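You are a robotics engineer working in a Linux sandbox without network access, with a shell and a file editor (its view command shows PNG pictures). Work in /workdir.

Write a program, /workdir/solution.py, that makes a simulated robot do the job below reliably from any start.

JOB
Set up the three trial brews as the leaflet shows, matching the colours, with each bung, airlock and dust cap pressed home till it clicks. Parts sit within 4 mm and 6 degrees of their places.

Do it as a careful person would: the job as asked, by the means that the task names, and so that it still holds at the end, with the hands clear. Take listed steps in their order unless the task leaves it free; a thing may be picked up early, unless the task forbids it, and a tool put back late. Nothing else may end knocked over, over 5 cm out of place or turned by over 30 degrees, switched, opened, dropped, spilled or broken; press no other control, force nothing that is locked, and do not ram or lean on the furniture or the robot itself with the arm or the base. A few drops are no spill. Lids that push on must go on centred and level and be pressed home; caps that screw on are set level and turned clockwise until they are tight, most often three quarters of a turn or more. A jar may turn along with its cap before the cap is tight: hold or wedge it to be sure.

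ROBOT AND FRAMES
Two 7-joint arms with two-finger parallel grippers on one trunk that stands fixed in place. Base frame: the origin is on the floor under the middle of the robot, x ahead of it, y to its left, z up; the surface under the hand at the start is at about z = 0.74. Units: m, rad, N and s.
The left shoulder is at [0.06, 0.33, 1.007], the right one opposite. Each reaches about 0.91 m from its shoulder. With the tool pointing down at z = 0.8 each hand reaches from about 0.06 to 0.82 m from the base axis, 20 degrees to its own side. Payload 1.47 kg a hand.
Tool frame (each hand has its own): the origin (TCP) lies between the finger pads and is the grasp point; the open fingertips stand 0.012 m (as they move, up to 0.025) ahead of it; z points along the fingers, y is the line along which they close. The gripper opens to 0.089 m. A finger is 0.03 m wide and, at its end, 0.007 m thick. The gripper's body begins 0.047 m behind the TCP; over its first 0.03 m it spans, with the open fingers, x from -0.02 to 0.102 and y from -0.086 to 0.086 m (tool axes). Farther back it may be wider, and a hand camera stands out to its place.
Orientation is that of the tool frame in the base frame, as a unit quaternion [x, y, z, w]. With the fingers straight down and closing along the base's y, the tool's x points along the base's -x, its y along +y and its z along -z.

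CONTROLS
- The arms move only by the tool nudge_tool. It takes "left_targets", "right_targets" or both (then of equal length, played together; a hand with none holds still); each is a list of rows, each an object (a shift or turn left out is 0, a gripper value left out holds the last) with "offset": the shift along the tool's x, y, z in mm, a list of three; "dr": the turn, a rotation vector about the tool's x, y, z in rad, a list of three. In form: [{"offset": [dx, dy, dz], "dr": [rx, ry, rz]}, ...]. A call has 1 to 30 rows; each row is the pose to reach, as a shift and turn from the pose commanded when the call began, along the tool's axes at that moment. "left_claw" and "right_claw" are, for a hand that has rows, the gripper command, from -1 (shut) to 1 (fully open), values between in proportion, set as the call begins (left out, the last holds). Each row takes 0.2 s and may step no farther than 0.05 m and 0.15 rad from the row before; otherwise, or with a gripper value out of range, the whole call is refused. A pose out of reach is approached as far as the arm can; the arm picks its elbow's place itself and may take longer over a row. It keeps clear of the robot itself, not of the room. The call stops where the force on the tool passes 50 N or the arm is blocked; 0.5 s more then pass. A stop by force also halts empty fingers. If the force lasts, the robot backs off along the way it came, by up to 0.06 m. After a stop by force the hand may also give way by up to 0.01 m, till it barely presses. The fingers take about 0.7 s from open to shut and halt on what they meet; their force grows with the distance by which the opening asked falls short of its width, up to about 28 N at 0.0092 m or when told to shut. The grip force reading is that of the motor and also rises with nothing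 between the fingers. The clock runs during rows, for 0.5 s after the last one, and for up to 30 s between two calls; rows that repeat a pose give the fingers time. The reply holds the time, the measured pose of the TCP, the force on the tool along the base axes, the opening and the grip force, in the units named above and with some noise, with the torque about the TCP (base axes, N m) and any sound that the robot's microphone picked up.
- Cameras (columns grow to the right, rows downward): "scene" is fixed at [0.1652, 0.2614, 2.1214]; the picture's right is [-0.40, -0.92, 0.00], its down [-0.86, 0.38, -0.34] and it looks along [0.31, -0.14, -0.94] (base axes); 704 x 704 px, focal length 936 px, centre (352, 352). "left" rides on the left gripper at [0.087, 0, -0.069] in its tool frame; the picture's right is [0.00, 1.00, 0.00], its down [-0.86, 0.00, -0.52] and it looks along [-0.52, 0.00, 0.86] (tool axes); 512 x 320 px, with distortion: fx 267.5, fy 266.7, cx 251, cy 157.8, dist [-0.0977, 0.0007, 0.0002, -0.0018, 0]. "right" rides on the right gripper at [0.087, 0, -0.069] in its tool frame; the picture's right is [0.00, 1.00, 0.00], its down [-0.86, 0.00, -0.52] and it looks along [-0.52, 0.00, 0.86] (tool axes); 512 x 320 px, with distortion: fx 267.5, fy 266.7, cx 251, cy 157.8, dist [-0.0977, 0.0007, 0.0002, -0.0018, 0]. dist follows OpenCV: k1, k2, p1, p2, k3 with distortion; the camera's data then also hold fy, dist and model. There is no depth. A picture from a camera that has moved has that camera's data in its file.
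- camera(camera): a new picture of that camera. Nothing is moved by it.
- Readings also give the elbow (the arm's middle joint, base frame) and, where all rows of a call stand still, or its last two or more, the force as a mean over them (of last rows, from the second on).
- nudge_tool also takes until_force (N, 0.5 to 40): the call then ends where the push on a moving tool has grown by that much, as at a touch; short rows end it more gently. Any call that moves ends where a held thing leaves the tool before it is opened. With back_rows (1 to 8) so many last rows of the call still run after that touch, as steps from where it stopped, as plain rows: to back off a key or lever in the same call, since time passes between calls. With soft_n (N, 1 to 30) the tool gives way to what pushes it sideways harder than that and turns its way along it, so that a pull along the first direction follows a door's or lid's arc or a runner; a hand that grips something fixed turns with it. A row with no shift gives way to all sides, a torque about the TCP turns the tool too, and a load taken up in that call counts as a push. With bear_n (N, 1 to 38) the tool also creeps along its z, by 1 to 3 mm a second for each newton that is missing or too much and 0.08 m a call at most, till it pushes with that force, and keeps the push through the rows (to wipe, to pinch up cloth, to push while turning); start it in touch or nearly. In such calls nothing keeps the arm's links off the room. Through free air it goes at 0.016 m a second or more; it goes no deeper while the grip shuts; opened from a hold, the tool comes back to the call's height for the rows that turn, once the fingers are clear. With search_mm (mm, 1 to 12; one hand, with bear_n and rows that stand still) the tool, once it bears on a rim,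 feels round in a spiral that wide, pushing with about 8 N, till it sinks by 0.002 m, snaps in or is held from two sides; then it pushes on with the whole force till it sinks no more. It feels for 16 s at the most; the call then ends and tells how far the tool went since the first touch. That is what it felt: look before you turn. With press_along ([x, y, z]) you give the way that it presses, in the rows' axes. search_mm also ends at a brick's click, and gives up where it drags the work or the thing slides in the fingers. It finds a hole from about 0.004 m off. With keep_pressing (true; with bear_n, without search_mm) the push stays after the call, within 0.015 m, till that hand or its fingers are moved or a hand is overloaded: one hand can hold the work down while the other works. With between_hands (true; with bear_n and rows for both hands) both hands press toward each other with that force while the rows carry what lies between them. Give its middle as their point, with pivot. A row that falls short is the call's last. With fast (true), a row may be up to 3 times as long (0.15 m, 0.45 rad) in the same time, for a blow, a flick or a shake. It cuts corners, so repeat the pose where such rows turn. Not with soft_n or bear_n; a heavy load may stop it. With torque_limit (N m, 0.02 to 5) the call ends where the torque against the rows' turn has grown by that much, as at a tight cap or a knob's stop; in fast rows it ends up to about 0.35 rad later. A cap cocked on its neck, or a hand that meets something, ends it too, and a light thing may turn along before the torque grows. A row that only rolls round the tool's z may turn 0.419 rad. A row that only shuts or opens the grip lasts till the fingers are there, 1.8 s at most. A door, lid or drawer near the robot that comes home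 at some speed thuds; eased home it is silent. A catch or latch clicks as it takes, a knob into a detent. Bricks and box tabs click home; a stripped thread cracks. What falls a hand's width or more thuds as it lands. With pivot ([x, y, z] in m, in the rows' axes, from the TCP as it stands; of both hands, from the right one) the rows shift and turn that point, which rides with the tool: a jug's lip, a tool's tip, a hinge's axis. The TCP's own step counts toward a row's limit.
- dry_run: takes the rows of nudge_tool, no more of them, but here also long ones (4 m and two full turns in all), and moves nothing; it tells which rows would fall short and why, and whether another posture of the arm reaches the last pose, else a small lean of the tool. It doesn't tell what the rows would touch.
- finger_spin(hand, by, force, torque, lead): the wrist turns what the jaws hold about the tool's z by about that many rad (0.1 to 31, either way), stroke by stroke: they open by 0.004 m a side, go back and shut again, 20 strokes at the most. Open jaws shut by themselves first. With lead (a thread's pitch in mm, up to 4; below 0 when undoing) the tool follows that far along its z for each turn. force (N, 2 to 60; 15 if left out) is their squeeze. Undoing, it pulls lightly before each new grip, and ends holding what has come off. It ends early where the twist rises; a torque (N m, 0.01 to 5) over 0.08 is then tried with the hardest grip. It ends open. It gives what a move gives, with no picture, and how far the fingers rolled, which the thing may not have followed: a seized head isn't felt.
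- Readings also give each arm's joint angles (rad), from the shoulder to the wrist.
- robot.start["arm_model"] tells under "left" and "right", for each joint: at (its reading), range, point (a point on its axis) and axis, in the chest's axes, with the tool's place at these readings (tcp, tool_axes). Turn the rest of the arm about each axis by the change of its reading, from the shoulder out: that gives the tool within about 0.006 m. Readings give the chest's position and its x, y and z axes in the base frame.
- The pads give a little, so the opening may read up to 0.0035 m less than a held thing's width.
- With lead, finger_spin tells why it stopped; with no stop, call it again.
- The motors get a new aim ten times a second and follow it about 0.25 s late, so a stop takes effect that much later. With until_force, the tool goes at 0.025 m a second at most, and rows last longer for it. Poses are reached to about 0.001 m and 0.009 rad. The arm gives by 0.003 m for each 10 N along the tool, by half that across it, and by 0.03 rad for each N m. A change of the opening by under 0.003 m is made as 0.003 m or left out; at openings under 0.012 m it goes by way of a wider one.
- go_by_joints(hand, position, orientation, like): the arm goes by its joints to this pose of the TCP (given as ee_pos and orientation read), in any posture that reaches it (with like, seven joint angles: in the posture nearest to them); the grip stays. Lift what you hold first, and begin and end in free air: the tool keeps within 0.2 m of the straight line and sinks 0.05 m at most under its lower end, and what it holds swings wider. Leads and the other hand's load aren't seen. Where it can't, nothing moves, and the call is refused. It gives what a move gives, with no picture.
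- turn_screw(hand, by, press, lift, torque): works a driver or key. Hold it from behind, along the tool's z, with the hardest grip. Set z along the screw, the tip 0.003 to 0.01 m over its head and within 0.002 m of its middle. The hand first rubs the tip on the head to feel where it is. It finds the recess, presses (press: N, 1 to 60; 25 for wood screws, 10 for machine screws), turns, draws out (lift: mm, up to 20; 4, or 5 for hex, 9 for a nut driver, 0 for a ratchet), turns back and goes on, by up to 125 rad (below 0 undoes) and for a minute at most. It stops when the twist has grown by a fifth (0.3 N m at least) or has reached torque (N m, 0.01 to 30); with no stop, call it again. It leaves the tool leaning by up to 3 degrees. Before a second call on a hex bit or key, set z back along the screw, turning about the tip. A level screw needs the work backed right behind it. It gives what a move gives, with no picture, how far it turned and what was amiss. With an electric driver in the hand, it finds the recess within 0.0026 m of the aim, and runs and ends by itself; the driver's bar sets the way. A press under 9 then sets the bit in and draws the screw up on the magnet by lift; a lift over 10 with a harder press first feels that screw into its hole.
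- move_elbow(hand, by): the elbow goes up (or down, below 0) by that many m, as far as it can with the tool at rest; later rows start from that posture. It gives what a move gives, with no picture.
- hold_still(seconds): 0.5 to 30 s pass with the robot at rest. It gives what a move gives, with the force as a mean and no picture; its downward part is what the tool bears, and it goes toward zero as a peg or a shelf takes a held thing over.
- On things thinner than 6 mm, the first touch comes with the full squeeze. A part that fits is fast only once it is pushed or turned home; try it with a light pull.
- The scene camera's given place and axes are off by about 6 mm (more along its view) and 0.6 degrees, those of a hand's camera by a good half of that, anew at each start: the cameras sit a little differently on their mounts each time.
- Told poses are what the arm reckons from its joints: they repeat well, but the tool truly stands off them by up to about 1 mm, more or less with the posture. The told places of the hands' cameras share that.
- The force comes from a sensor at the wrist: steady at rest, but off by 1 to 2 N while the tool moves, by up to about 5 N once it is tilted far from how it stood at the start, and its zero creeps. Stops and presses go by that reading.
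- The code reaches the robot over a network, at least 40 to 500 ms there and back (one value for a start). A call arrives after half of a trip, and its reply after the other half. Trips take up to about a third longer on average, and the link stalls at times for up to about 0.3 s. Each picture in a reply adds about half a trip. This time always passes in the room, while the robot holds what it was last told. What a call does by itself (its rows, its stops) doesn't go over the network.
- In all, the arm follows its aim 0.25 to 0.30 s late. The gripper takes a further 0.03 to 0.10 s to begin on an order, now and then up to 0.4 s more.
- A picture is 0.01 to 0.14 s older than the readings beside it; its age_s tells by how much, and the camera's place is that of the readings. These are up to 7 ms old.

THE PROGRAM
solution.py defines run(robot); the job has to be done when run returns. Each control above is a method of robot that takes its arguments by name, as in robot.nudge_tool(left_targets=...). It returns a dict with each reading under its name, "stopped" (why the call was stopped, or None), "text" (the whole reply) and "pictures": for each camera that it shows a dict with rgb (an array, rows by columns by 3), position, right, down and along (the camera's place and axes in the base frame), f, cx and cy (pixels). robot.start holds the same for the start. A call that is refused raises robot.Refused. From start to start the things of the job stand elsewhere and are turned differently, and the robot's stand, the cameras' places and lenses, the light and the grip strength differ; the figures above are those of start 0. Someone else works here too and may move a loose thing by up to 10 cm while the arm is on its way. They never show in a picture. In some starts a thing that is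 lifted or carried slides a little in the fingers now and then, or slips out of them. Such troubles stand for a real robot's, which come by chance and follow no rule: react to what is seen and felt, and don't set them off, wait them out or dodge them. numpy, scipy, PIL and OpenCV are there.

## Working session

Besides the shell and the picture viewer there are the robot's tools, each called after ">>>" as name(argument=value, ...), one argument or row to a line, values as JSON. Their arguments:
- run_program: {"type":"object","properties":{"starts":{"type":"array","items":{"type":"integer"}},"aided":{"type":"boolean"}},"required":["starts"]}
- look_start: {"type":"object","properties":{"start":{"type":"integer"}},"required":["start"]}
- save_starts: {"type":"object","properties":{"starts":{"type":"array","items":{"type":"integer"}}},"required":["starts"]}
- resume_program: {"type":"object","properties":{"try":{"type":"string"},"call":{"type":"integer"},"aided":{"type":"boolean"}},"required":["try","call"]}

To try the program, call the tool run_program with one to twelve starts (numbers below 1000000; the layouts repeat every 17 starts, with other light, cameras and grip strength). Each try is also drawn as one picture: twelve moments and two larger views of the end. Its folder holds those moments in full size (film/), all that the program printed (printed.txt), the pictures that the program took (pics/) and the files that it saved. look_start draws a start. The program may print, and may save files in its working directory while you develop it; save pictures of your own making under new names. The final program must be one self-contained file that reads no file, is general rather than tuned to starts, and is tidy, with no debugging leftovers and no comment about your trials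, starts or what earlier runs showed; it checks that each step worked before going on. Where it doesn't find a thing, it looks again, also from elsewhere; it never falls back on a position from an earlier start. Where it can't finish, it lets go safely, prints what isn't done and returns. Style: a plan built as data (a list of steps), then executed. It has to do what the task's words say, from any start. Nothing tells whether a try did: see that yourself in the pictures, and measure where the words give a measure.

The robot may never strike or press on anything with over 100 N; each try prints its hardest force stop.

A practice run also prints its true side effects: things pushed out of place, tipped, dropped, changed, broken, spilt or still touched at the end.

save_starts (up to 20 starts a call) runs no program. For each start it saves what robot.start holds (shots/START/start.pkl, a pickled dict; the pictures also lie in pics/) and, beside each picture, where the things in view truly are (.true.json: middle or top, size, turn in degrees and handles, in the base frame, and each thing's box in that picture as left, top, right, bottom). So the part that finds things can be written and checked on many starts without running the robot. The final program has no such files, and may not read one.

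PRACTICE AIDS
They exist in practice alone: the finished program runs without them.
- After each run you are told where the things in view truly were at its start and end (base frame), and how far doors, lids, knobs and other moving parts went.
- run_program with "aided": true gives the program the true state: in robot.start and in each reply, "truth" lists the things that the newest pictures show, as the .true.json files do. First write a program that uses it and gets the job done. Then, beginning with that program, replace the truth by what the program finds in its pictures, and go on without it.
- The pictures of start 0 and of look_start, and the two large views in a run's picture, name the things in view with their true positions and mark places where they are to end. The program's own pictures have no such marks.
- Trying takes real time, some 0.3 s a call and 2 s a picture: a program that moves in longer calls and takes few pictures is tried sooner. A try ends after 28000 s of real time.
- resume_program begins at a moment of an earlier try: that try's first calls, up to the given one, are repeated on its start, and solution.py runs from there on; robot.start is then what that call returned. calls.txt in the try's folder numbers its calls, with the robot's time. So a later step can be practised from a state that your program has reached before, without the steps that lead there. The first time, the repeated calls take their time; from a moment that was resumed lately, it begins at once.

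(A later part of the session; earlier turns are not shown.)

View /workdir/v/a.png

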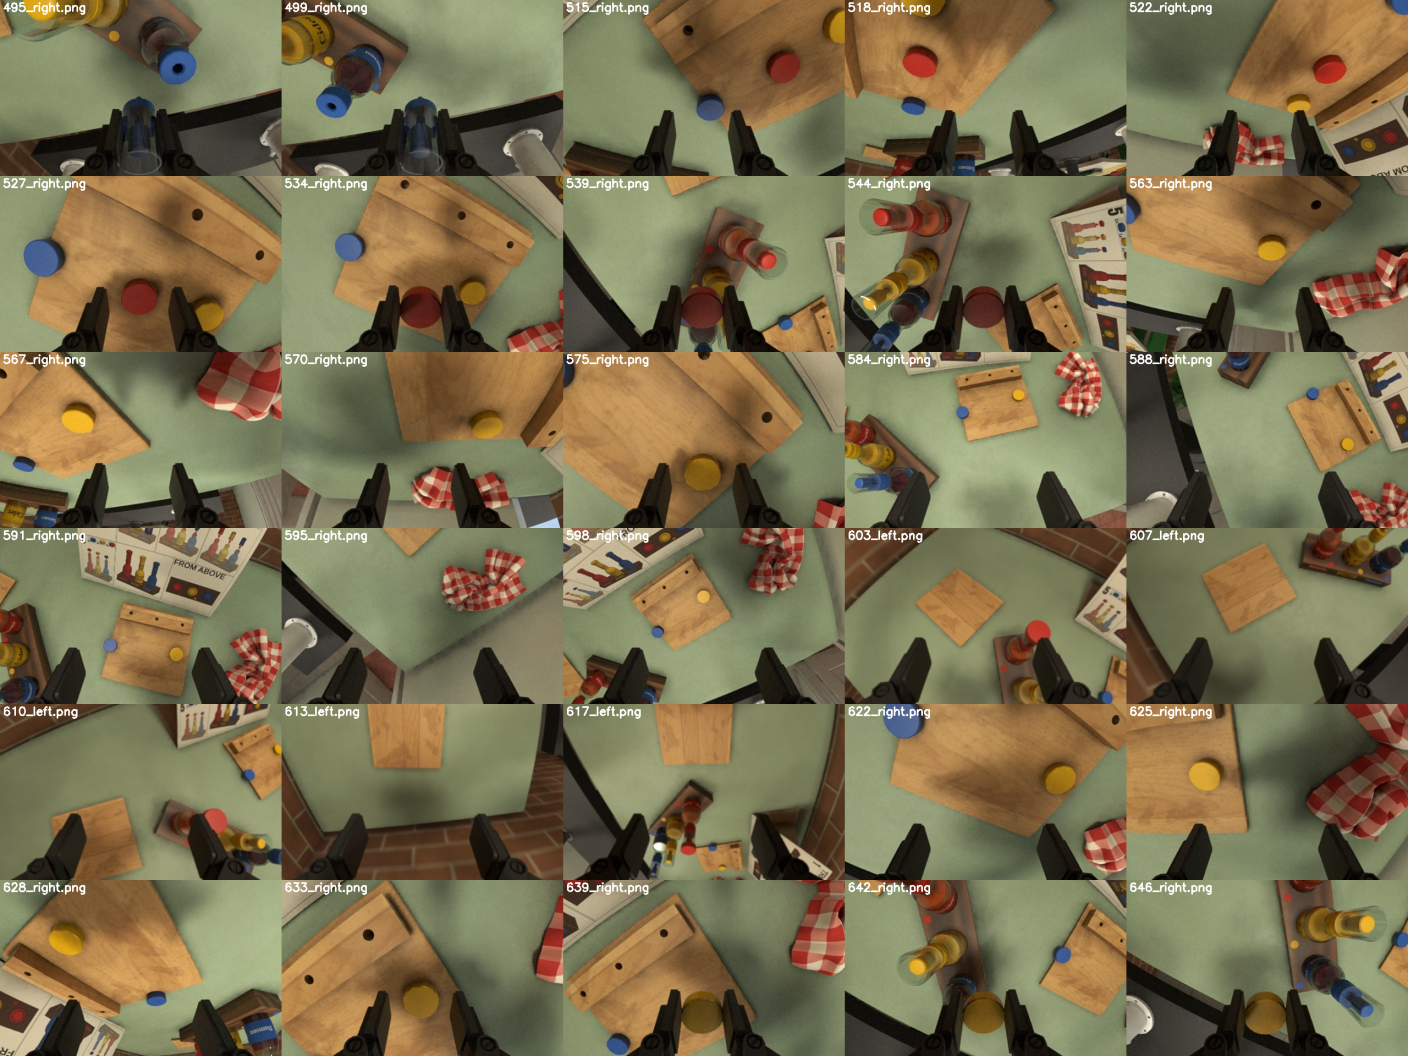

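>>> run_program(
  starts=[148,149,150,151,152,1021,2043,3063,4076,5111,6128,7151],
  aided=false,
)

```text
start 148: the program ran to its end; ended at 823 s after 653 calls; force stops 0; side effects: none; picture: runs/032_start148/film.png
truly, at the start (base frame, m): bottle holder middle [0.434, 0.002, 0.76], turned -161.0 degrees; trial bottle middle [0.611, 0.381, 0.817], turned -14.0 degrees; trial bottle middle [0.488, 0.244, 0.817], turned 25.0 degrees; trial bottle middle [0.353, 0.414, 0.769], turned -90.0 degrees; bored bung middle [0.476, -0.395, 0.755], turned 18.0 degrees; airlock middle [0.68, -0.027, 0.755], turned 89.0 degrees; dust cap middle [0.597, -0.265, 0.756], turned -168.0 degrees; bored bung middle [0.473, -0.168, 0.764], turned -137.0 degrees; airlock middle [0.495, -0.315, 0.765], turned 14.0 degrees; dust cap middle [0.573, -0.332, 0.756], turned -90.0 degrees; bored bung middle [0.477, -0.261, 0.764], turned -108.0 degrees; airlock middle [0.651, -0.368, 0.787], turned -130.0 degrees; dust cap middle [0.573, -0.188, 0.756], turned -90.0 degrees; airlock board middle [0.578, -0.26, 0.756], turned -90.0 degrees
truly, at the end (base frame, m): bottle holder middle [0.434, 0.003, 0.76], turned -161.0 degrees; trial bottle middle [0.52, 0.033, 0.821], turned -61.0 degrees; trial bottle middle [0.434, 0.004, 0.821], turned 10.0 degrees; trial bottle middle [0.349, -0.025, 0.821], turned 133.0 degrees; bored bung middle [0.52, 0.033, 0.889], turned -151.0 degrees; airlock middle [0.52, 0.033, 0.919], turned -159.0 degrees; dust cap middle [0.52, 0.033, 0.954], turned -135.0 degrees; bored bung middle [0.434, 0.004, 0.889], turned -109.0 degrees; airlock middle [0.434, 0.004, 0.919], turned -75.0 degrees; dust cap middle [0.434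, 0.004, 0.954], turned -61.0 degrees; bored bung middle [0.349, -0.025, 0.889], turned -59.0 degrees; airlock middle [0.349, -0.025, 0.919], turned -135.0 degrees; dust cap middle [0.349, -0.025, 0.954], turned -45.0 degrees

start 149: the program ran to its end; ended at 1013 s after 611 calls; force stops 0; side effects: none; picture: runs/032_start149/film.png
truly, at the start (base frame, m): bottle holder middle [0.625, 0.091, 0.76], turned -12.0 degrees; trial bottle middle [0.698, 0.479, 0.817], turned -67.0 degrees; trial bottle middle [0.552, 0.201, 0.788], turned 170.0 degrees; trial bottle middle [0.7, 0.349, 0.817], turned 32.0 degrees; bored bung middle [0.573, -0.271, 0.764], turned -98.0 degrees; airlock middle [0.741, -0.149, 0.788], turned -98.0 degrees; dust cap middle [0.661, -0.173, 0.756], turned -121.0 degrees; bored bung middle [0.6, -0.099, 0.764], turned -155.0 degrees; airlock middle [0.668, -0.281, 0.765], turned -59.0 degrees; dust cap middle [0.638, -0.326, 0.753], turned -21.0 degrees; bored bung middle [0.638, -0.234, 0.764], turned -9.0 degrees; airlock middle [0.598, -0.155, 0.765], turned -41.0 degrees; dust cap middle [0.678, -0.102, 0.756], turned 30.0 degrees; airlock board middle [0.657, -0.21, 0.756], turned -98.0 degrees; gingham napkin middle [0.626, -0.518, 0.761], its own corners [[0.591, -0.467, 0.74], [0.537, -0.539, 0.74], [0.736, -0.616, 0.74], [0.697, -0.449, 0.74]], 32% lying open; trial brew leaflet middle [0.895, -0.139, 0.873], turned -90.0 degrees
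truly, at the end (base frame, m): bottle holder middle [0.626, 0.091, 0.76], turned -12.0 degrees; trial bottle middle [0.538, 0.111, 0.821], turned -107.0 degrees; trial bottle middle [0.627, 0.091, 0.821], turned -118.0 degrees; trial bottle middle [0.714, 0.071, 0.821], turned -15.0 degrees; bored bung middle [0.538, 0.111, 0.889], turned -20.0 degrees; airlock middle [0.538, 0.111, 0.919], turned -60.0 degrees; dust cap middle [0.538, 0.111, 0.954], turned -76.0 degrees; bored bung middle [0.627, 0.091, 0.889], turned -176.0 degrees; airlock middle [0.627, 0.091, 0.919], turned -102.0 degrees; dust cap middle [0.627, 0.091, 0.954], turned 91.0 degrees; bored bung middle [0.714, 0.071, 0.889], turned 37.0 degrees; airlock middle [0.714, 0.071, 0.919], turned -135.0 degrees; dust cap middle [0.714, 0.071, 0.954], turned 30.0 degrees

start 150: the program ran to its end; ended at 975 s after 723 calls; force stops 0; side effects: none; picture: runs/032_start150/film.png
truly, at the start (base frame, m): bottle holder middle [0.605, 0.114, 0.76], turned 76.0 degrees; trial bottle middle [0.749, 0.447, 0.817], turned -83.0 degrees; trial bottle middle [0.746, 0.19, 0.769], turned -1.0 degrees; trial bottle middle [0.666, 0.476, 0.817], turned -13.0 degrees; bored bung middle [0.618, -0.31, 0.764], turned -1.0 degrees; airlock middle [0.834, -0.139, 0.759], turned 72.0 degrees; dust cap middle [0.688, -0.156, 0.756], turned 85.0 degrees; bored bung middle [0.579, -0.131, 0.764], turned 86.0 degrees; airlock middle [0.851, -0.217, 0.755], turned -180.0 degrees; dust cap middle [0.701, -0.313, 0.756], turned 103.0 degrees; bored bung middle [0.628, -0.142, 0.764], turned -85.0 degrees; airlock middle [0.761, -0.006, 0.755], turned -89.0 degrees; dust cap middle [0.682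, -0.095, 0.755], turned 157.0 degrees; airlock board middle [0.678, -0.21, 0.756], turned -90.0 degrees; bottle board middle [0.668, 0.39, 0.745], turned -90.0 degrees
truly, at the end (base frame, m): bottle holder middle [0.605, 0.115, 0.76], turned 76.0 degrees; trial bottle middle [0.584, 0.028, 0.821], turned -119.0 degrees; trial bottle middle [0.606, 0.115, 0.821], turned 54.0 degrees; trial bottle middle [0.627, 0.202, 0.821], turned -43.0 degrees; bored bung middle [0.584, 0.028, 0.889], turned 65.0 degrees; airlock middle [0.585, 0.028, 0.919], turned 85.0 degrees; dust cap middle [0.585, 0.028, 0.954], turned 118.0 degrees; bored bung middle [0.606, 0.115, 0.889], turned 103.0 degrees; airlock middle [0.606, 0.115, 0.919], turned 119.0 degrees; dust cap middle [0.606, 0.115, 0.954], turned 180.0 degrees; bored bung middle [0.627, 0.202, 0.889], turned -56.0 degrees; airlock middle [0.627, 0.202, 0.919], turned 147.0 degrees; dust cap middle [0.627, 0.202, 0.954], turned 123.0 degrees

start 151: the program ran to its end; ended at 1251 s after 755 calls; force stops 0; side effects: none; picture: runs/032_start151/film.png
truly, at the start (base frame, m): bottle holder middle [0.587, 0.041, 0.76], turned 173.0 degrees; trial bottle middle [0.6, 0.258, 0.817], turned -90.0 degrees; trial bottle middle [0.526, 0.181, 0.817], turned -25.0 degrees; trial bottle middle [0.477, 0.3, 0.817], turned 180.0 degrees; bored bung middle [0.467, -0.341, 0.764], turned 115.0 degrees; airlock middle [0.688, -0.102, 0.754], turned -93.0 degrees; dust cap middle [0.535, -0.314, 0.756], turned 79.0 degrees; bored bung middle [0.465, -0.194, 0.764], turned 21.0 degrees; airlock middle [0.459, -0.259, 0.765], turned 22.0 degrees; dust cap middle [0.488, -0.409, 0.754], turned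 -177.0 degrees; bored bung middle [0.555, -0.379, 0.764], turned 3.0 degrees; airlock middle [0.721, -0.401, 0.755], turned 178.0 degrees; dust cap middle [0.566, -0.247, 0.756], turned 36.0 degrees; airlock board middle [0.555, -0.298, 0.756], turned -94.0 degrees; bottle board middle [0.534, 0.267, 0.745], turned -116.0 degrees; gingham napkin middle [0.576, -0.618, 0.761], its own corners [[0.541, -0.567, 0.74], [0.487, -0.639, 0.74], [0.686, -0.716, 0.74], [0.647, -0.549, 0.74]], 32% lying open
truly, at the end (base frame, m): bottle holder middle [0.588, 0.041, 0.76], turned 173.0 degrees; trial bottle middle [0.678, 0.03, 0.821], turned -90.0 degrees; trial bottle middle [0.588, 0.042, 0.821], turned -29.0 degrees; trial bottle middle [0.499, 0.053, 0.821], turned 134.0 degrees; bored bung middle [0.678, 0.03, 0.889], turned 92.0 degrees; airlock middle [0.678, 0.03, 0.919], turned -76.0 degrees; dust cap middle [0.678, 0.03, 0.954], turned 46.0 degrees; bored bung middle [0.588, 0.042, 0.889], turned 49.0 degrees; airlock middle [0.588, 0.042, 0.919], turned -75.0 degrees; dust cap middle [0.589, 0.042, 0.954], turned -62.0 degrees; bored bung middle [0.499, 0.053, 0.889], turned 30.0 degrees; airlock middle [0.499, 0.053, 0.919], turned 60.0 degrees; dust cap middle [0.499, 0.053, 0.954], turned 82.0 degrees
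Setback in trying to bring far parts within easy reach: the blue airlock slipped out of the fingers
Setback in trying to seat the red bottle: the red bottle slipped out of the fingers
Setback in trying to seat the blue airlock: the blue airlock is no longer where it was

start 152: the program ran to its end; ended at 988 s after 695 calls; force stops 0; side effects: none; picture: runs/032_start152/film.png
truly, at the start (base frame, m): bottle holder middle [0.546, 0.043, 0.76], turned 24.0 degrees; trial bottle middle [0.622, 0.398, 0.817], turned 72.0 degrees; trial bottle middle [0.548, 0.305, 0.817], turned 114.0 degrees; trial bottle middle [0.566, 0.472, 0.817], turned 14.0 degrees; bored bung middle [0.498, -0.366, 0.754], turned -70.0 degrees; airlock middle [0.699, -0.042, 0.754], turned -88.0 degrees; dust cap middle [0.623, -0.21, 0.756], turned -90.0 degrees; bored bung middle [0.497, -0.082, 0.754], turned -93.0 degrees; airlock middle [0.703, -0.21, 0.788], turned -90.0 degrees; dust cap middle [0.617, -0.328, 0.754], turned -157.0 degrees; bored bung middle [0.571, -0.109, 0.764], turned -139.0 degrees; airlock middle [0.792, -0.271, 0.755], turned 178.0 degrees; dust cap middle [0.623, -0.138, 0.756], turned -90.0 degrees; airlock board middle [0.628, -0.21, 0.756], turned -90.0 degrees
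truly, at the end (base frame, m): bottle holder middle [0.547, 0.043, 0.76], turned 24.0 degrees; trial bottle middle [0.464, 0.007, 0.821], turned 43.0 degrees; trial bottle middle [0.547, 0.044, 0.821], turned 67.0 degrees; trial bottle middle [0.628, 0.081, 0.821], turned -45.0 degrees; bored bung middle [0.464, 0.007, 0.889], turned -132.0 degrees; airlock middle [0.464, 0.007, 0.919], turned 151.0 degrees; dust cap middle [0.464, 0.007, 0.954], turned -45.0 degrees; bored bung middle [0.547, 0.044, 0.889], turned -97.0 degrees; airlock middle [0.547, 0.044, 0.919], turned -73.0 degrees; dust cap middle [0.547, 0.044, 0.954], turned -171.0 degrees; bored bung middle [0.628, 0.08, 0.889], turned -138.0 degrees; airlock middle [0.629, 0.08, 0.919], turned -45.0 degrees; dust cap middle [0.629, 0.08, 0.954], turned -104.0 degrees
Setback in trying to seat the blue airlock: there is no clear way for the arm

start 1021: the program ran to its end; ended at 962 s after 689 calls; force stops 0; side effects: none; picture: runs/032_start1021/film.png
truly, at the start (base frame, m): bottle holder middle [0.67, 0.103, 0.76], turned 178.0 degrees; trial bottle middle [0.698, 0.479, 0.817], turned -75.0 degrees; trial bottle middle [0.606, 0.203, 0.784], turned 55.0 degrees; trial bottle middle [0.598, 0.594, 0.769], turned -6.0 degrees; bored bung middle [0.59, -0.237, 0.764], turned -10.0 degrees; airlock middle [0.584, -0.088, 0.762], turned 131.0 degrees; dust cap middle [0.794, -0.224, 0.753], turned 157.0 degrees; bored bung middle [0.579, -0.153, 0.764], turned -54.0 degrees; airlock middle [0.683, -0.229, 0.764], turned 87.0 degrees; dust cap middle [0.661, -0.264, 0.756], turned 79.0 degrees; bored bung middle [0.713, -0.173, 0.764], turned 112.0 degrees; airlock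 middle [0.713, -0.325, 0.765], turned 16.0 degrees; dust cap middle [0.65, -0.106, 0.756], turned -93.0 degrees; bottle board middle [0.637, 0.387, 0.745], turned -95.0 degrees
truly, at the end (base frame, m): bottle holder middle [0.67, 0.103, 0.76], turned 178.0 degrees; trial bottle middle [0.76, 0.1, 0.821], turned -136.0 degrees; trial bottle middle [0.67, 0.103, 0.821], turned 71.0 degrees; trial bottle middle [0.58, 0.105, 0.821], turned 11.0 degrees; bored bung middle [0.76, 0.101, 0.889], turned 2.0 degrees; airlock middle [0.76, 0.101, 0.919], turned -153.0 degrees; dust cap middle [0.76, 0.101, 0.954], turned -169.0 degrees; bored bung middle [0.67, 0.103, 0.889], turned -24.0 degrees; airlock middle [0.67, 0.103, 0.919], turned 56.0 degrees; dust cap middle [0.67, 0.103, 0.954], turned 168.0 degrees; bored bung middle [0.58, 0.105, 0.889], turned 139.0 degrees; airlock middle [0.58, 0.105, 0.919], turned -90.0 degrees; dust cap middle [0.58, 0.105, 0.954], turned 10.0 degrees
Setback in trying to seat the yellow bottle: there is no way to look at the yellow dot

start 2043: the program ran to its end; ended at 845 s after 604 calls; force stops 0; side effects: none; picture: runs/032_start2043/film.png
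truly, at the start (base frame, m): bottle holder middle [0.674, -0.069, 0.76], turned -96.0 degrees; trial bottle middle [0.7, 0.326, 0.817], turned 81.0 degrees; trial bottle middle [0.69, 0.09, 0.801], turned 174.0 degrees; trial bottle middle [0.625, 0.239, 0.817], turned -14.0 degrees; bored bung middle [0.591, -0.447, 0.755], turned -98.0 degrees; airlock middle [0.899, -0.271, 0.754], turned -179.0 degrees; dust cap middle [0.709, -0.345, 0.756], turned -136.0 degrees; bored bung middle [0.62, -0.292, 0.764], turned 134.0 degrees; airlock middle [0.803, -0.36, 0.788], turned -90.0 degrees; dust cap middle [0.73, -0.416, 0.756], turned -24.0 degrees; bored bung middle [0.664, -0.403, 0.764], turned -85.0 degrees; airlock middle [0.769, -0.498, 0.758], turned -32.0 degrees; dust cap middle [0.733, -0.267, 0.756], turned -113.0 degrees
truly, at the end (base frame, m): bottle holder middle [0.675, -0.069, 0.76], turned -96.0 degrees; trial bottle middle [0.685, 0.02, 0.821], turned 50.0 degrees; trial bottle middle [0.676, -0.069, 0.821], turned 180.0 degrees; trial bottle middle [0.666, -0.158, 0.821], turned -59.0 degrees; bored bung middle [0.685, 0.02, 0.889], turned 21.0 degrees; airlock middle [0.685, 0.02, 0.919], turned -42.0 degrees; dust cap middle [0.685, 0.02, 0.954], turned -136.0 degrees; bored bung middle [0.676, -0.069, 0.889], turned 152.0 degrees; airlock middle [0.676, -0.069, 0.919], turned -59.0 degrees; dust cap middle [0.676, -0.069, 0.954], turned 21.0 degrees; bored bung middle [0.666, -0.158, 0.889], turned -85.0 degrees; airlock middle [0.666, -0.158, 0.919], turned -46.0 degrees; dust cap middle [0.666, -0.158, 0.954], turned -99.0 degrees

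start 3063: the program ran to its end; ended at 964 s after 726 calls; force stops 0; side effects: none; picture: runs/032_start3063/film.png
truly, at the start (base frame, m): bottle holder middle [0.674, -0.069, 0.76], turned -96.0 degrees; trial bottle middle [0.7, 0.326, 0.817], turned 81.0 degrees; trial bottle middle [0.69, 0.09, 0.801], turned 174.0 degrees; trial bottle middle [0.625, 0.239, 0.817], turned -14.0 degrees; bored bung middle [0.591, -0.447, 0.755], turned -98.0 degrees; airlock middle [0.899, -0.271, 0.754], turned -179.0 degrees; dust cap middle [0.709, -0.345, 0.756], turned -136.0 degrees; bored bung middle [0.62, -0.292, 0.764], turned 134.0 degrees; airlock middle [0.803, -0.36, 0.788], turned -90.0 degrees; dust cap middle [0.73, -0.416, 0.756], turned -24.0 degrees; bored bung middle [0.664, -0.403, 0.764], turned -85.0 degrees; airlock middle [0.769, -0.498, 0.758], turned -32.0 degrees; dust cap middle [0.733, -0.267, 0.756], turned -113.0 degrees
truly, at the end (base frame, m): bottle holder middle [0.674, -0.069, 0.76], turned -96.0 degrees; trial bottle middle [0.685, 0.02, 0.821], turned 51.0 degrees; trial bottle middle [0.674, -0.068, 0.821], turned -180.0 degrees; trial bottle middle [0.664, -0.158, 0.821], turned 6.0 degrees; bored bung middle [0.685, 0.02, 0.889], turned 24.0 degrees; airlock middle [0.685, 0.02, 0.919], turned 121.0 degrees; dust cap middle [0.685, 0.02, 0.954], turned -135.0 degrees; bored bung middle [0.674, -0.068, 0.889], turned 153.0 degrees; airlock middle [0.674, -0.068, 0.919], turned -58.0 degrees; dust cap middle [0.674, -0.068, 0.954], turned 27.0 degrees; bored bung middle [0.664, -0.158, 0.889], turned -84.0 degrees; airlock middle [0.664, -0.158, 0.919], turned -52.0 degrees; dust cap middle [0.664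, -0.158, 0.954], turned -105.0 degrees
Setback in trying to seat the blue bottle: the blue bottle slipped out of the fingers
Setback in trying to seat the blue bottle: there is no way to look at the blue dot

start 4076: the program ran to its end; ended at 925 s after 692 calls; force stops 0; side effects: none; picture: runs/032_start4076/film.png
truly, at the start (base frame, m): bottle holder middle [0.625, 0.091, 0.76], turned -12.0 degrees; trial bottle middle [0.698, 0.479, 0.817], turned -67.0 degrees; trial bottle middle [0.552, 0.201, 0.788], turned 170.0 degrees; trial bottle middle [0.7, 0.349, 0.817], turned 32.0 degrees; bored bung middle [0.573, -0.271, 0.764], turned -98.0 degrees; airlock middle [0.741, -0.149, 0.788], turned -98.0 degrees; dust cap middle [0.661, -0.173, 0.756], turned -121.0 degrees; bored bung middle [0.6, -0.099, 0.764], turned -155.0 degrees; airlock middle [0.668, -0.281, 0.765], turned -59.0 degrees; dust cap middle [0.638, -0.326, 0.753], turned -21.0 degrees; bored bung middle [0.638, -0.234, 0.764], turned -9.0 degrees; airlock middle [0.598, -0.155, 0.765], turned -41.0 degrees; dust cap middle [0.678, -0.102, 0.756], turned 30.0 degrees; airlock board middle [0.657, -0.21, 0.756], turned -98.0 degrees
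truly, at the end (base frame, m): bottle holder middle [0.626, 0.091, 0.76], turned -12.0 degrees; trial bottle middle [0.538, 0.11, 0.821], turned -97.0 degrees; trial bottle middle [0.627, 0.092, 0.821], turned -42.0 degrees; trial bottle middle [0.713, 0.072, 0.821], turned -14.0 degrees; bored bung middle [0.538, 0.11, 0.889], turned -6.0 degrees; airlock middle [0.538, 0.11, 0.919], turned -65.0 degrees; dust cap middle [0.538, 0.11, 0.954], turned -76.0 degrees; bored bung middle [0.627, 0.092, 0.889], turned 170.0 degrees; airlock middle [0.627, 0.092, 0.919], turned -121.0 degrees; dust cap middle [0.627, 0.092, 0.954], turned 89.0 degrees; bored bung middle [0.713, 0.072, 0.889], turned 32.0 degrees; airlock middle [0.713, 0.072, 0.919], turned -136.0 degrees; dust cap middle [0.713, 0.072, 0.954], turned 29.0 degrees
Setback in trying to seat the red bottle: the red bottle is no longer where it was

start 5111: the program ran to its end; ended at 942 s after 575 calls; force stops 0; side effects: none; picture: runs/032_start5111/film.png
truly, at the start (base frame, m): bottle holder middle [0.591, -0.053, 0.76], turned 177.0 degrees; trial bottle middle [0.591, 0.197, 0.817], turned -82.0 degrees; trial bottle middle [0.646, 0.023, 0.797], turned 154.0 degrees; trial bottle middle [0.5, 0.201, 0.817], turned 142.0 degrees; bored bung middle [0.476, -0.464, 0.764], turned -101.0 degrees; airlock middle [0.557, -0.312, 0.765], turned 82.0 degrees; dust cap middle [0.484, -0.349, 0.756], turned -79.0 degrees; bored bung middle [0.42, -0.518, 0.754], turned 124.0 degrees; airlock middle [0.616, -0.498, 0.765], turned -153.0 degrees; dust cap middle [0.56, -0.511, 0.756], turned 54.0 degrees; bored bung middle [0.603, -0.427, 0.764], turned 117.0 degrees; airlock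 middle [0.71, -0.527, 0.755], turned -36.0 degrees; dust cap middle [0.535, -0.422, 0.756], turned -122.0 degrees; bottle board middle [0.542, 0.19, 0.745], turned -82.0 degrees; airlock board middle [0.578, -0.41, 0.756], turned -90.0 degrees; gingham napkin middle [0.576, -0.718, 0.761], its own corners [[0.541, -0.667, 0.74], [0.487, -0.739, 0.74], [0.686, -0.816, 0.74], [0.647, -0.649, 0.74]], 32% lying open
truly, at the end (base frame, m): bottle holder middle [0.592, -0.054, 0.76], turned 176.0 degrees; trial bottle middle [0.681, -0.059, 0.821], turned -112.0 degrees; trial bottle middle [0.92, 0.162, 0.769], turned -169.0 degrees; trial bottle middle [0.503, -0.048, 0.821], turned 108.0 degrees; bored bung middle [0.681, -0.059, 0.889], turned -87.0 degrees; airlock middle [0.682, -0.059, 0.919], turned -135.0 degrees; dust cap middle [0.682, -0.059, 0.954], turned -2.0 degrees; bored bung middle [0.42, -0.518, 0.754], turned 124.0 degrees; airlock middle [0.389, -0.238, 0.754], turned -90.0 degrees; dust cap middle [0.56, -0.511, 0.756], turned 54.0 degrees; bored bung middle [0.503, -0.048, 0.889], turned 159.0 degrees; airlock middle [0.503, -0.048, 0.919], turned 54.0 degrees; dust cap middle [0.503, -0.048, 0.954], turned -62.0 degrees
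Setback in trying to bring far parts within easy reach: the yellow airlock is not seen in the fingers
Setback in trying to seat the yellow bottle: the yellow bottle slipped out of the fingers
Setback in trying to seat the red bottle: the arm was stopped (stopped (left hand): the arm was blocked; the commanded pose is now the measured one)
Setback in trying to seat the yellow bottle: there is no way to take the yellow bottle
Setback in trying to seat the yellow bottle: there is no way to take the yellow bottle
Setback in trying to seat the yellow bottle: there is no way to take the yellow bottle
Setback in trying to seat the yellow bottle: there is no way to take the yellow bottle
Setback in trying to seat the yellow bottle: there is no way to take the yellow bottle
Setback in trying to seat the yellow bottle: there is no way to take the yellow bottle
Setback in trying to seat the yellow bottle: there is no way to take the yellow bottle
Not done: seat the yellow bottle; there is no way to take the yellow bottle
Not done: seat the yellow bung
Not done: seat the yellow airlock
Not done: seat the yellow dust cap
Not done: check the yellow brew

start 6128: the program ran to its end; ended at 1018 s after 705 calls; force stops 0; side effects: none; picture: runs/032_start6128/film.png
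truly, at the start (base frame, m): bottle holder middle [0.612, 0.065, 0.76], turned -158.0 degrees; trial bottle middle [0.459, 0.327, 0.769], turned -90.0 degrees; trial bottle middle [0.696, 0.245, 0.817], turned 71.0 degrees; trial bottle middle [0.64, 0.544, 0.769], turned 4.0 degrees; bored bung middle [0.549, -0.313, 0.755], turned -88.0 degrees; airlock middle [0.775, -0.161, 0.788], turned -84.0 degrees; dust cap middle [0.617, -0.275, 0.756], turned 172.0 degrees; bored bung middle [0.517, -0.18, 0.754], turned -87.0 degrees; airlock middle [0.836, -0.224, 0.754], turned 4.0 degrees; dust cap middle [0.656, -0.358, 0.756], turned -137.0 degrees; bored bung middle [0.542, -0.244, 0.755], turned -91.0 degrees; airlock middle [0.835, -0.308, 0.754], turned 177.0 degrees; dust cap middle [0.676, -0.187, 0.756], turned -94.0 degrees; bottle board middle [0.668, 0.34, 0.745], turned -90.0 degrees; airlock board middle [0.676, -0.259, 0.756], turned -94.0 degrees
truly, at the end (base frame, m): bottle holder middle [0.612, 0.066, 0.76], turned -158.0 degrees; trial bottle middle [0.696, 0.101, 0.821], turned 81.0 degrees; trial bottle middle [0.613, 0.067, 0.821], turned 56.0 degrees; trial bottle middle [0.529, 0.033, 0.821], turned 33.0 degrees; bored bung middle [0.696, 0.101, 0.889], turned -178.0 degrees; airlock middle [0.696, 0.101, 0.919], turned -85.0 degrees; dust cap middle [0.696, 0.101, 0.954], turned -101.0 degrees; bored bung middle [0.613, 0.067, 0.889], turned -21.0 degrees; airlock middle [0.613, 0.067, 0.919], turned 120.0 degrees; dust cap middle [0.613, 0.067, 0.954], turned -141.0 degrees; bored bung middle [0.529, 0.033, 0.889], turned -114.0 degrees; airlock middle [0.529, 0.033, 0.919], turned 154.0 degrees; dust cap middle [0.529, 0.033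, 0.954], turned -93.0 degrees
Setback in trying to seat the red dust cap: the red dust cap is no longer where it was

start 7151: the program ran to its end; ended at 1007 s after 689 calls; force stops 0; side effects: none; picture: runs/032_start7151/film.png
truly, at the start (base frame, m): bottle holder middle [0.591, -0.053, 0.76], turned 177.0 degrees; trial bottle middle [0.591, 0.197, 0.817], turned -82.0 degrees; trial bottle middle [0.646, 0.023, 0.797], turned 154.0 degrees; trial bottle middle [0.5, 0.201, 0.817], turned 142.0 degrees; bored bung middle [0.476, -0.464, 0.764], turned -101.0 degrees; airlock middle [0.557, -0.312, 0.765], turned 82.0 degrees; dust cap middle [0.484, -0.349, 0.756], turned -79.0 degrees; bored bung middle [0.42, -0.518, 0.754], turned 124.0 degrees; airlock middle [0.616, -0.498, 0.765], turned -153.0 degrees; dust cap middle [0.56, -0.511, 0.756], turned 54.0 degrees; bored bung middle [0.603, -0.427, 0.764], turned 117.0 degrees; airlock middle [0.71, -0.527, 0.755], turned -36.0 degrees; dust cap middle [0.535, -0.422, 0.756], turned -122.0 degrees; bottle board middle [0.542, 0.19, 0.745], turned -82.0 degrees; airlock board middle [0.578, -0.41, 0.756], turned -90.0 degrees; gingham napkin middle [0.576, -0.718, 0.761], its own corners [[0.541, -0.667, 0.74], [0.487, -0.739, 0.74], [0.686, -0.816, 0.74], [0.647, -0.649, 0.74]], 32% lying open
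truly, at the end (base frame, m): bottle holder middle [0.592, -0.052, 0.76], turned 177.0 degrees; trial bottle middle [0.682, -0.057, 0.821], turned -96.0 degrees; trial bottle middle [0.593, -0.052, 0.821], turned -172.0 degrees; trial bottle middle [0.503, -0.047, 0.821], turned 126.0 degrees; bored bung middle [0.682, -0.057, 0.889], turned -86.0 degrees; airlock middle [0.682, -0.057, 0.919], turned -75.0 degrees; dust cap middle [0.682, -0.057, 0.954], turned -94.0 degrees; bored bung middle [0.593, -0.052, 0.889], turned 57.0 degrees; airlock middle [0.593, -0.052, 0.919], turned -90.0 degrees; dust cap middle [0.593, -0.052, 0.954], turned 89.0 degrees; bored bung middle [0.503, -0.047, 0.889], turned 161.0 degrees; airlock middle [0.503, -0.047, 0.919], turned 53.0 degrees; dust cap middle [0.503, -0.047, 0.954], turned -62.0 degrees
```

```bash
cd /workdir && cmp solution.py final_B.py && echo same
```

```text
same
```

View /workdir/runs/032_start5111/film.png

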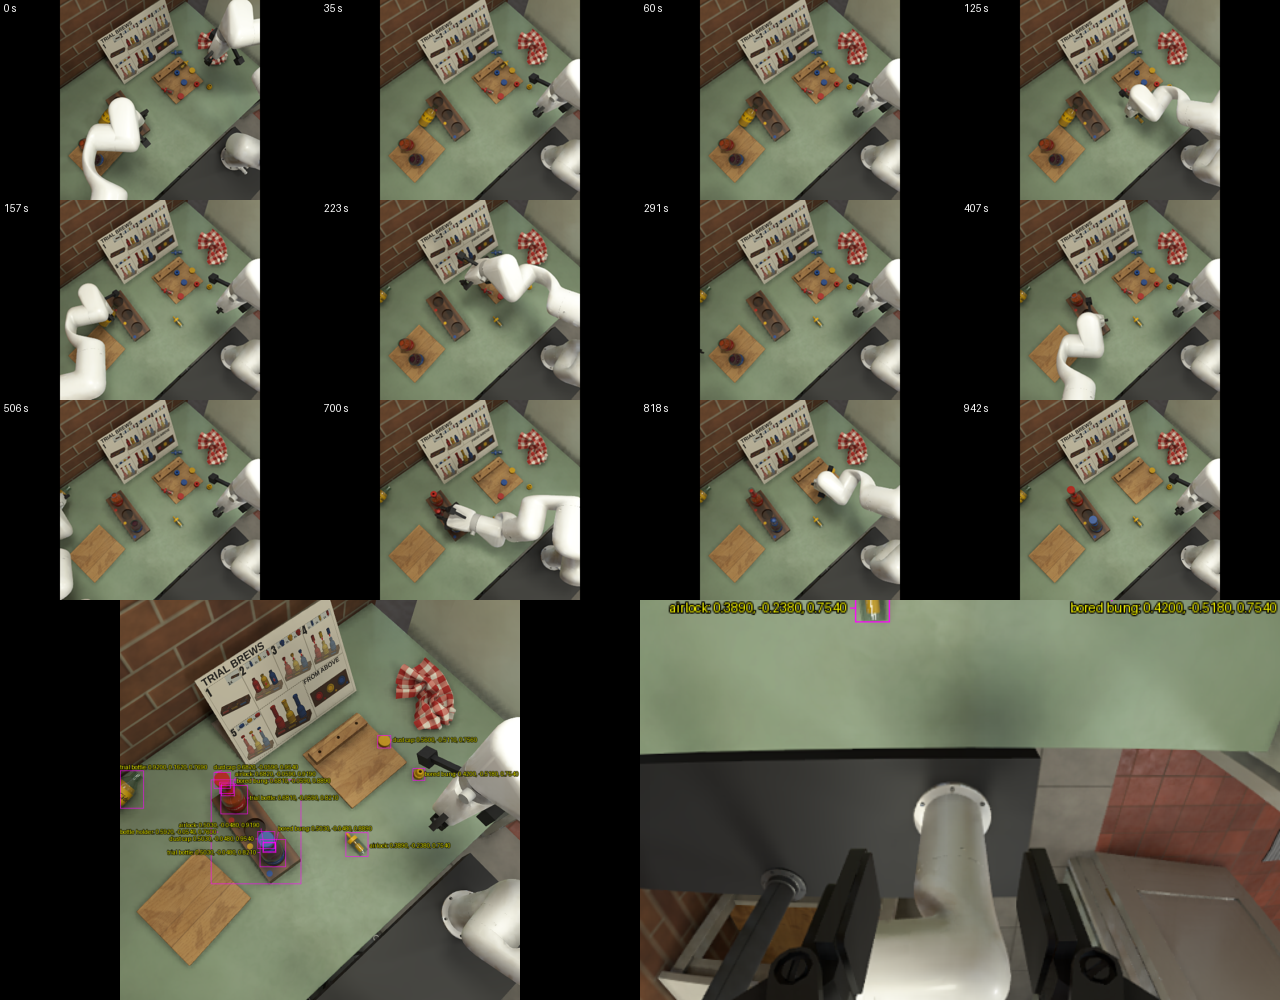

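```bash
cd /workdir && python3 build.py dev && sed -n 1,75p src/b_kinds.py && cat src/i_scene.py
```

```text
2317 lines
# ----------------------------------------------------------------------------------------------
# The things of the job. Round parts are stacks of cylinders (from, to, radius) above their foot.
# ----------------------------------------------------------------------------------------------
COLOURS = ("red", "yellow", "blue")
HANDS = ("left", "right")
TABLE, BOARD_TOP, WELL_FLOOR, HOLDER_TOP = 0.74, 0.75, 0.754, 0.78
WELLS = np.array([[-0.09, 0, 0], [0, 0, 0], [0.09, 0, 0]])          # on the holder's top
DOT_OFFSET = np.array([0.033, -0.0363, 0])                          # from a well to its coloured dot


@dataclass(frozen=True)
class Kind:
    name: str
    painted: tuple          # what shows in colour
    solid: tuple            # the outer shape
    rims: tuple = ()        # circles (height, radius) that show as edges
    walls: tuple = ()       # cylinders whose sides show as edges
    grips: tuple = ()       # cylinders that the jaws may close on, each with its use
    rests: tuple = ()       # the leans at which it can be put down
    sinks: float = 0.0      # how deep its foot goes into what is below
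    liquid: bool = False

    @property
    def height(self):
        return self.solid[-1][1]

    @property
    def radius(self):
        return max(radius for _, _, radius in self.solid)

    @property
    def size(self):
        """The radius of a ball round it."""
        return np.hypot(self.height / 2, self.radius)


FOR_ALL, FOR_UPRIGHT, FOR_SHIFTING = range(3)                       # the uses of a grip

BOTTLE = Kind("bottle",
              painted=((0.0045, 0.088, 0.0258), (0.04, 0.0798, 0.029), (0.088, 0.094, 0.024)),
              solid=((0.0, 0.094, 0.029), (0.094, 0.102, 0.025), (0.102, 0.109, 0.019), (0.109, 0.135, 0.0158)),
              rims=((0.004, 0.0245), (0.04, 0.029), (0.0798, 0.029), (0.094, 0.024), (0.135, 0.0155)),
              walls=((0.0045, 0.04, 0.026), (0.04, 0.0798, 0.0288), (0.112, 0.128, 0.0142)),
              grips=((0.04, 0.08, 0.029, FOR_ALL), (0.116, 0.135, 0.0158, FOR_UPRIGHT)),
              rests=(0, np.pi / 2), sinks=HOLDER_TOP - WELL_FLOOR, liquid=True)
BUNG = Kind("bung",
            painted=((0.0, 0.003, 0.009), (0.003, 0.014, 0.0101), (0.014, 0.028, 0.015)),
            solid=((0.0, 0.014, 0.0105), (0.014, 0.028, 0.015)),
            rims=((0.0, 0.009), (0.014, 0.015), (0.028, 0.015), (0.0278, 0.0042)),
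            walls=((0.003, 0.014, 0.01), (0.014, 0.028, 0.015)),
            grips=((0.014, 0.028, 0.015, FOR_ALL), (0.001, 0.014, 0.0105, FOR_SHIFTING)),
            rests=(0, np.pi / 2), sinks=0.014)
AIRLOCK = Kind("airlock",
               painted=((0.0, 0.046, 0.0037), (0.0203, 0.0305, 0.0146), (0.045, 0.0632, 0.0076)),
               solid=((0.0, 0.020, 0.004), (0.020, 0.072, 0.015)),
               rims=((0.0, 0.0032), (0.0203, 0.0146), (0.0305, 0.0146), (0.0632, 0.0076), (0.072, 0.0148)),
               walls=((0.0, 0.02, 0.0037), (0.020, 0.072, 0.0148), (0.045, 0.0632, 0.0077)),
               grips=((0.024, 0.072, 0.015, FOR_ALL), (0.0, 0.018, 0.004, FOR_SHIFTING)),
               rests=(np.pi / 2,), sinks=0.02)
CAP = Kind("dust cap",
           painted=((0.0, 0.013, 0.018),),
           solid=((0.0, 0.013, 0.018),),
           rims=((0.0, 0.0178), (0.013, 0.017), (0.012, 0.018)),
           walls=((0.0, 0.013, 0.018),),
           grips=((0.0, 0.013, 0.018, FOR_ALL),),
           rests=(0, np.pi / 2), sinks=0.007)
DOT = Kind("dot", painted=((0.0, 0.0004, 0.0083),), solid=((0.0, 0.0004, 0.0083),))
KINDS = (BOTTLE, BUNG, AIRLOCK, CAP)


def stacked(lower, upper):
    """The shape of one part seated on another."""
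    rise = lower.height - upper.sinks

    def joined(name):
# ----------------------------------------------------------------------------------------------
# What is known of the table
# ----------------------------------------------------------------------------------------------
class Scene:
    def __init__(self, arms):
        self.bases = [Balls(arm.kinematics.shoulder - np.arange(0, 0.3, 0.05)[:, None] * UP, np.full(6, 0.085))
                      for arm in arms]
        self.floor = [Box.between((0.15, -1, 0), (1.5, 1, 0.92))]  # until the table has been seen
        self.fixtures = [Box.between((0.85, -1, 0), (1.5, 1, 1.01))]
        self.leaflet, self.cloth, self.table, self.holder = [], [], None, None
        self.loose = {}             # by kind and colour
        self.placed = {colour: [] for colour in COLOURS}
        self.doubted = True         # whether the whole table has to be looked at again

    @property
    def filled(self):
        return [colour for colour in COLOURS if self.placed[colour]]

    def brew(self, colour):
        """What stands in a well so far, as one part."""
        return self.holder.content(BREW_WITH[self.placed[colour][-1]], colour)

    def seat(self, kind, colour):
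        """A part as it is to end."""
        return Part.standing(kind, colour, self.holder.well(colour) + (BREW_WITH[kind].height - kind.height - BOTTLE.sinks) * UP)

    def parts(self, without=None):
        """The loose parts and the brews, but for the one that a given part is or belongs to."""
        parts = list(self.loose.values()) + [self.brew(colour) for colour in self.filled]
        return [part for part in parts if not without or part.colour != without.colour or part.distance(without.middle) > 0]

    def furniture(self):
        return self.bases + self.fixtures + self.leaflet + self.cloth + ([self.holder.box()] if self.holder else [])

    def missing(self):
        return [(kind, colour) for kind in KINDS for colour in COLOURS
                if (kind, colour) not in self.loose and kind not in self.placed[colour]]

    def later(self, kind):
        """The scene as it will be when the turn of a kind of part has come."""
        scene, earlier = copy.copy(self), KINDS[:KINDS.index(kind)]
        scene.placed = {colour: list(earlier) for colour in COLOURS}
        scene.loose = {key: part for key, part in self.loose.items() if part.kind not in earlier}
        return scene

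    def take_in(self, views):
        """Finds everything anew in views of the whole table."""
        if self.table is None:
            table = find_table(views)
            (_, right, _), (back, left, _) = FLOOR_PLAN[table].min(0), FLOOR_PLAN[table].max(0)
            boards = find_boards(views, table)
            self.floor = [Box.between((-0.1, -1.5, 0), (1.5, 1.5, TABLE))] + boards[:2]
            self.fixtures = boards[2:] + [Box.between((back + 0.01, -2, 0), (2, 2, 2.5)),
                                          Box.between((-1, left + 0.03, 0), (2, 2, 2.5)),
                                          Box.between((-1, -2, 0), (2, right - 0.03, 2.5))]
            self.table = table
        self.leaflet = find_leaflet(views) or self.leaflet
        holder = find_holder(views, self.table, self.holder, self.filled)
        self.holder, self.doubted = holder or self.holder, not holder
        if not holder:
            raise Trouble("the holder is not in sight")
        self.loose, known = {}, self.floor[1:] + self.leaflet + [holder.box()]
        self.cloth = find_cloth([masked(view, self.parts()) for view in views], self.table, known) or self.cloth
        self.search(views)

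    def search(self, views):
        """Looks in some views for the parts whose place isn't known."""
        cells = FLOOR_PLAN[np.ix_(self.table.any(1), self.table.any(0))]
        solid = self.leaflet + [self.holder.box()]
        for group, colour in itertools.product((KINDS[:1], KINDS[1:]), COLOURS):
            kinds = [kind for kind in group if (kind, colour) in self.missing()]
            if kinds:
                taken = self.floor[1:] + self.furniture() + [part for part in self.parts()
                                                             if part.colour == colour or part.kind.liquid]
                points = sightings(views, colour + " bottle" * kinds[0].liquid, cells, taken, 3 * len(kinds) + 1)
                for part in find_parts(views, kinds, colour, points, solid):
                    self.loose[part.kind, colour] = part

    def of(self, views, part):
        """The views that show a part, without what stands before it."""
        others = [other for other in self.parts(without=part) if norm(other.middle - part.middle) < 0.25]
        return [unblocked(view, part, others) for view in views if showing([view], part.middle) or showing([view], part.top)]

    def review(self, views, wanted):
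        """Fits a part and its neighbours to new views, and looks for those that are no longer there."""
        count = len(self.loose)
        for key, part in list(self.loose.items()):
            near = self.of(views, part) if norm(part.middle - wanted.middle) < 0.16 else []
            if len(near) > (0 if part is wanted else 2):
                starts = [part] + (guesses(near, part.kind, part.colour, part.middle, [])[:2] if part is wanted else [])
                fits = [settled(near, start) for start in starts]
                fit = max(fits, key=lambda fit: credibility(near, fit))
                if credibility(near, fit) > CREDIBLE:
                    self.loose[key] = fit
                elif credibility(near, fit) < ABSENT:
                    del self.loose[key]
        key = wanted.kind, wanted.colour
        if self.loose.get(key) is wanted:
            del self.loose[key]
        if len(self.loose) < count:
            self.search(views)
        if wanted.kind == CAP and key in self.loose:
            self.loose[key] = faced(self.of(views, self.loose[key]), self.loose[key])

    def fit_brew(self, views, brew):
        """A brew as the views show it; None if they don't."""
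        near = self.of(views, brew)
        rocking = np.c_[np.eye(3)[:2] * brew.kind.height / 2, np.eye(3)[:2]]
        fits = [fit_edges(near, brew, np.vstack([0.1 * SLIDING, 0.02 * UNTURNED[2:], lean * rocking]))
                for lean in (0.02, 0.08) if near]
        scores = [credibility(near, fit) - penalty for fit, penalty in zip(fits, (0, 0.12))]
        return fits[np.argmax(scores)] if max(scores, default=0) > CREDIBLE else None

    def follow(self, views, kind, colour):
        """Finds the holder again in close views, and gives what stands below the seat of a part.

        A hand that holds a bottle from the side may get only flat views of the holder."""
        for anew in (False, True):
            holder = (find_holder(views, self.table, self.holder, self.filled) if anew
                      else align_holder(views, self.holder, self.filled))
            if kind == BOTTLE and not holder:
                holder = align_holder(views, self.holder, self.filled, steep=0.2)
            self.holder = holder or self.holder
            brew = None if kind == BOTTLE else self.fit_brew(views, self.holder.content(BELOW[kind], colour))
            if holder and kind == BOTTLE or brew and (holder or anew or brew.lean < 0.06):
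                return brew
        raise Trouble(f"the place of the {colour} {kind.name} is not seen")

    def free_spots(self, count):
        """Places on the table with plenty of room round them."""
        spots = FLOOR_PLAN[ndimage.binary_erosion(self.table, iterations=round(0.1 / CELL))][::7] + TABLE * UP
        scores = (clearance(self.furniture() + self.parts(), spots[:, None] + 0.015 * UP, enough=0.13)
                  + 2 * clearance(self.floor[1:], spots[:, None], enough=0.06)
                  - 0.15 * np.hypot(spots[:, 0] - 0.45, np.abs(spots[:, 1]) - 0.25))
        chosen = []
        for _ in range(count):
            chosen.append(spots[scores.argmax()])
            scores[norm(spots - chosen[-1]) < 0.2] = -np.inf
        return chosen
```

>>> run_program(
  starts=[5111,3063],
  aided=false,
)

```text
start 5111: the program ran to its end; ended at 986 s after 640 calls; force stops 0; side effects: none; picture: runs/033_start5111/film.png
truly, at the start (base frame, m): bottle holder middle [0.591, -0.053, 0.76], turned 177.0 degrees; trial bottle middle [0.591, 0.197, 0.817], turned -82.0 degrees; trial bottle middle [0.646, 0.023, 0.797], turned 154.0 degrees; trial bottle middle [0.5, 0.201, 0.817], turned 142.0 degrees; bored bung middle [0.476, -0.464, 0.764], turned -101.0 degrees; airlock middle [0.557, -0.312, 0.765], turned 82.0 degrees; dust cap middle [0.484, -0.349, 0.756], turned -79.0 degrees; bored bung middle [0.42, -0.518, 0.754], turned 124.0 degrees; airlock middle [0.616, -0.498, 0.765], turned -153.0 degrees; dust cap middle [0.56, -0.511, 0.756], turned 54.0 degrees; bored bung middle [0.603, -0.427, 0.764], turned 117.0 degrees; airlock middle [0.71, -0.527, 0.755], turned -36.0 degrees; dust cap middle [0.535, -0.422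, 0.756], turned -122.0 degrees; bottle board middle [0.542, 0.19, 0.745], turned -82.0 degrees; airlock board middle [0.578, -0.41, 0.756], turned -90.0 degrees; gingham napkin middle [0.576, -0.718, 0.761], its own corners [[0.541, -0.667, 0.74], [0.487, -0.739, 0.74], [0.686, -0.816, 0.74], [0.647, -0.649, 0.74]], 32% lying open
truly, at the end (base frame, m): bottle holder middle [0.592, -0.053, 0.76], turned 177.0 degrees; trial bottle middle [0.681, -0.057, 0.821], turned -83.0 degrees; trial bottle middle [0.592, -0.052, 0.821], turned -171.0 degrees; trial bottle middle [0.501, -0.047, 0.821], turned 126.0 degrees; bored bung middle [0.681, -0.057, 0.889], turned -66.0 degrees; airlock middle [0.681, -0.057, 0.919], turned -76.0 degrees; dust cap middle [0.681, -0.057, 0.954], turned -80.0 degrees; bored bung middle [0.592, -0.052, 0.889], turned -15.0 degrees; airlock middle [0.592, -0.052, 0.919], turned -61.0 degrees; dust cap middle [0.592, -0.052, 0.954], turned 88.0 degrees; bored bung middle [0.501, -0.047, 0.889], turned 155.0 degrees; airlock middle [0.501, -0.047, 0.919], turned 54.0 degrees; dust cap middle [0.501, -0.047, 0.954], turned -74.0 degrees
Setback in trying to bring far parts within easy reach: the yellow airlock is not seen in the fingers
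Setback in trying to seat the red bung: the red bung is no longer where it was

start 3063: the program ran to its end; ended at 831 s after 656 calls; force stops 0; side effects: none; picture: runs/033_start3063/film.png
truly, at the start (base frame, m): bottle holder middle [0.674, -0.069, 0.76], turned -96.0 degrees; trial bottle middle [0.7, 0.326, 0.817], turned 81.0 degrees; trial bottle middle [0.69, 0.09, 0.801], turned 174.0 degrees; trial bottle middle [0.625, 0.239, 0.817], turned -14.0 degrees; bored bung middle [0.591, -0.447, 0.755], turned -98.0 degrees; airlock middle [0.899, -0.271, 0.754], turned -179.0 degrees; dust cap middle [0.709, -0.345, 0.756], turned -136.0 degrees; bored bung middle [0.62, -0.292, 0.764], turned 134.0 degrees; airlock middle [0.803, -0.36, 0.788], turned -90.0 degrees; dust cap middle [0.73, -0.416, 0.756], turned -24.0 degrees; bored bung middle [0.664, -0.403, 0.764], turned -85.0 degrees; airlock middle [0.769, -0.498, 0.758], turned -32.0 degrees; dust cap middle [0.733, -0.267, 0.756], turned -113.0 degrees
truly, at the end (base frame, m): bottle holder middle [0.674, -0.069, 0.76], turned -96.0 degrees; trial bottle middle [0.684, 0.021, 0.821], turned 47.0 degrees; trial bottle middle [0.674, -0.068, 0.821], turned 179.0 degrees; trial bottle middle [0.664, -0.159, 0.821], turned -59.0 degrees; bored bung middle [0.684, 0.021, 0.889], turned 25.0 degrees; airlock middle [0.684, 0.021, 0.919], turned 121.0 degrees; dust cap middle [0.684, 0.021, 0.954], turned -135.0 degrees; bored bung middle [0.674, -0.068, 0.889], turned 152.0 degrees; airlock middle [0.674, -0.068, 0.919], turned -59.0 degrees; dust cap middle [0.674, -0.068, 0.954], turned 21.0 degrees; bored bung middle [0.664, -0.159, 0.889], turned -84.0 degrees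; airlock middle [0.664, -0.159, 0.919], turned -52.0 degrees; dust cap middle [0.664, -0.159, 0.954], turned -120.0 degrees
```

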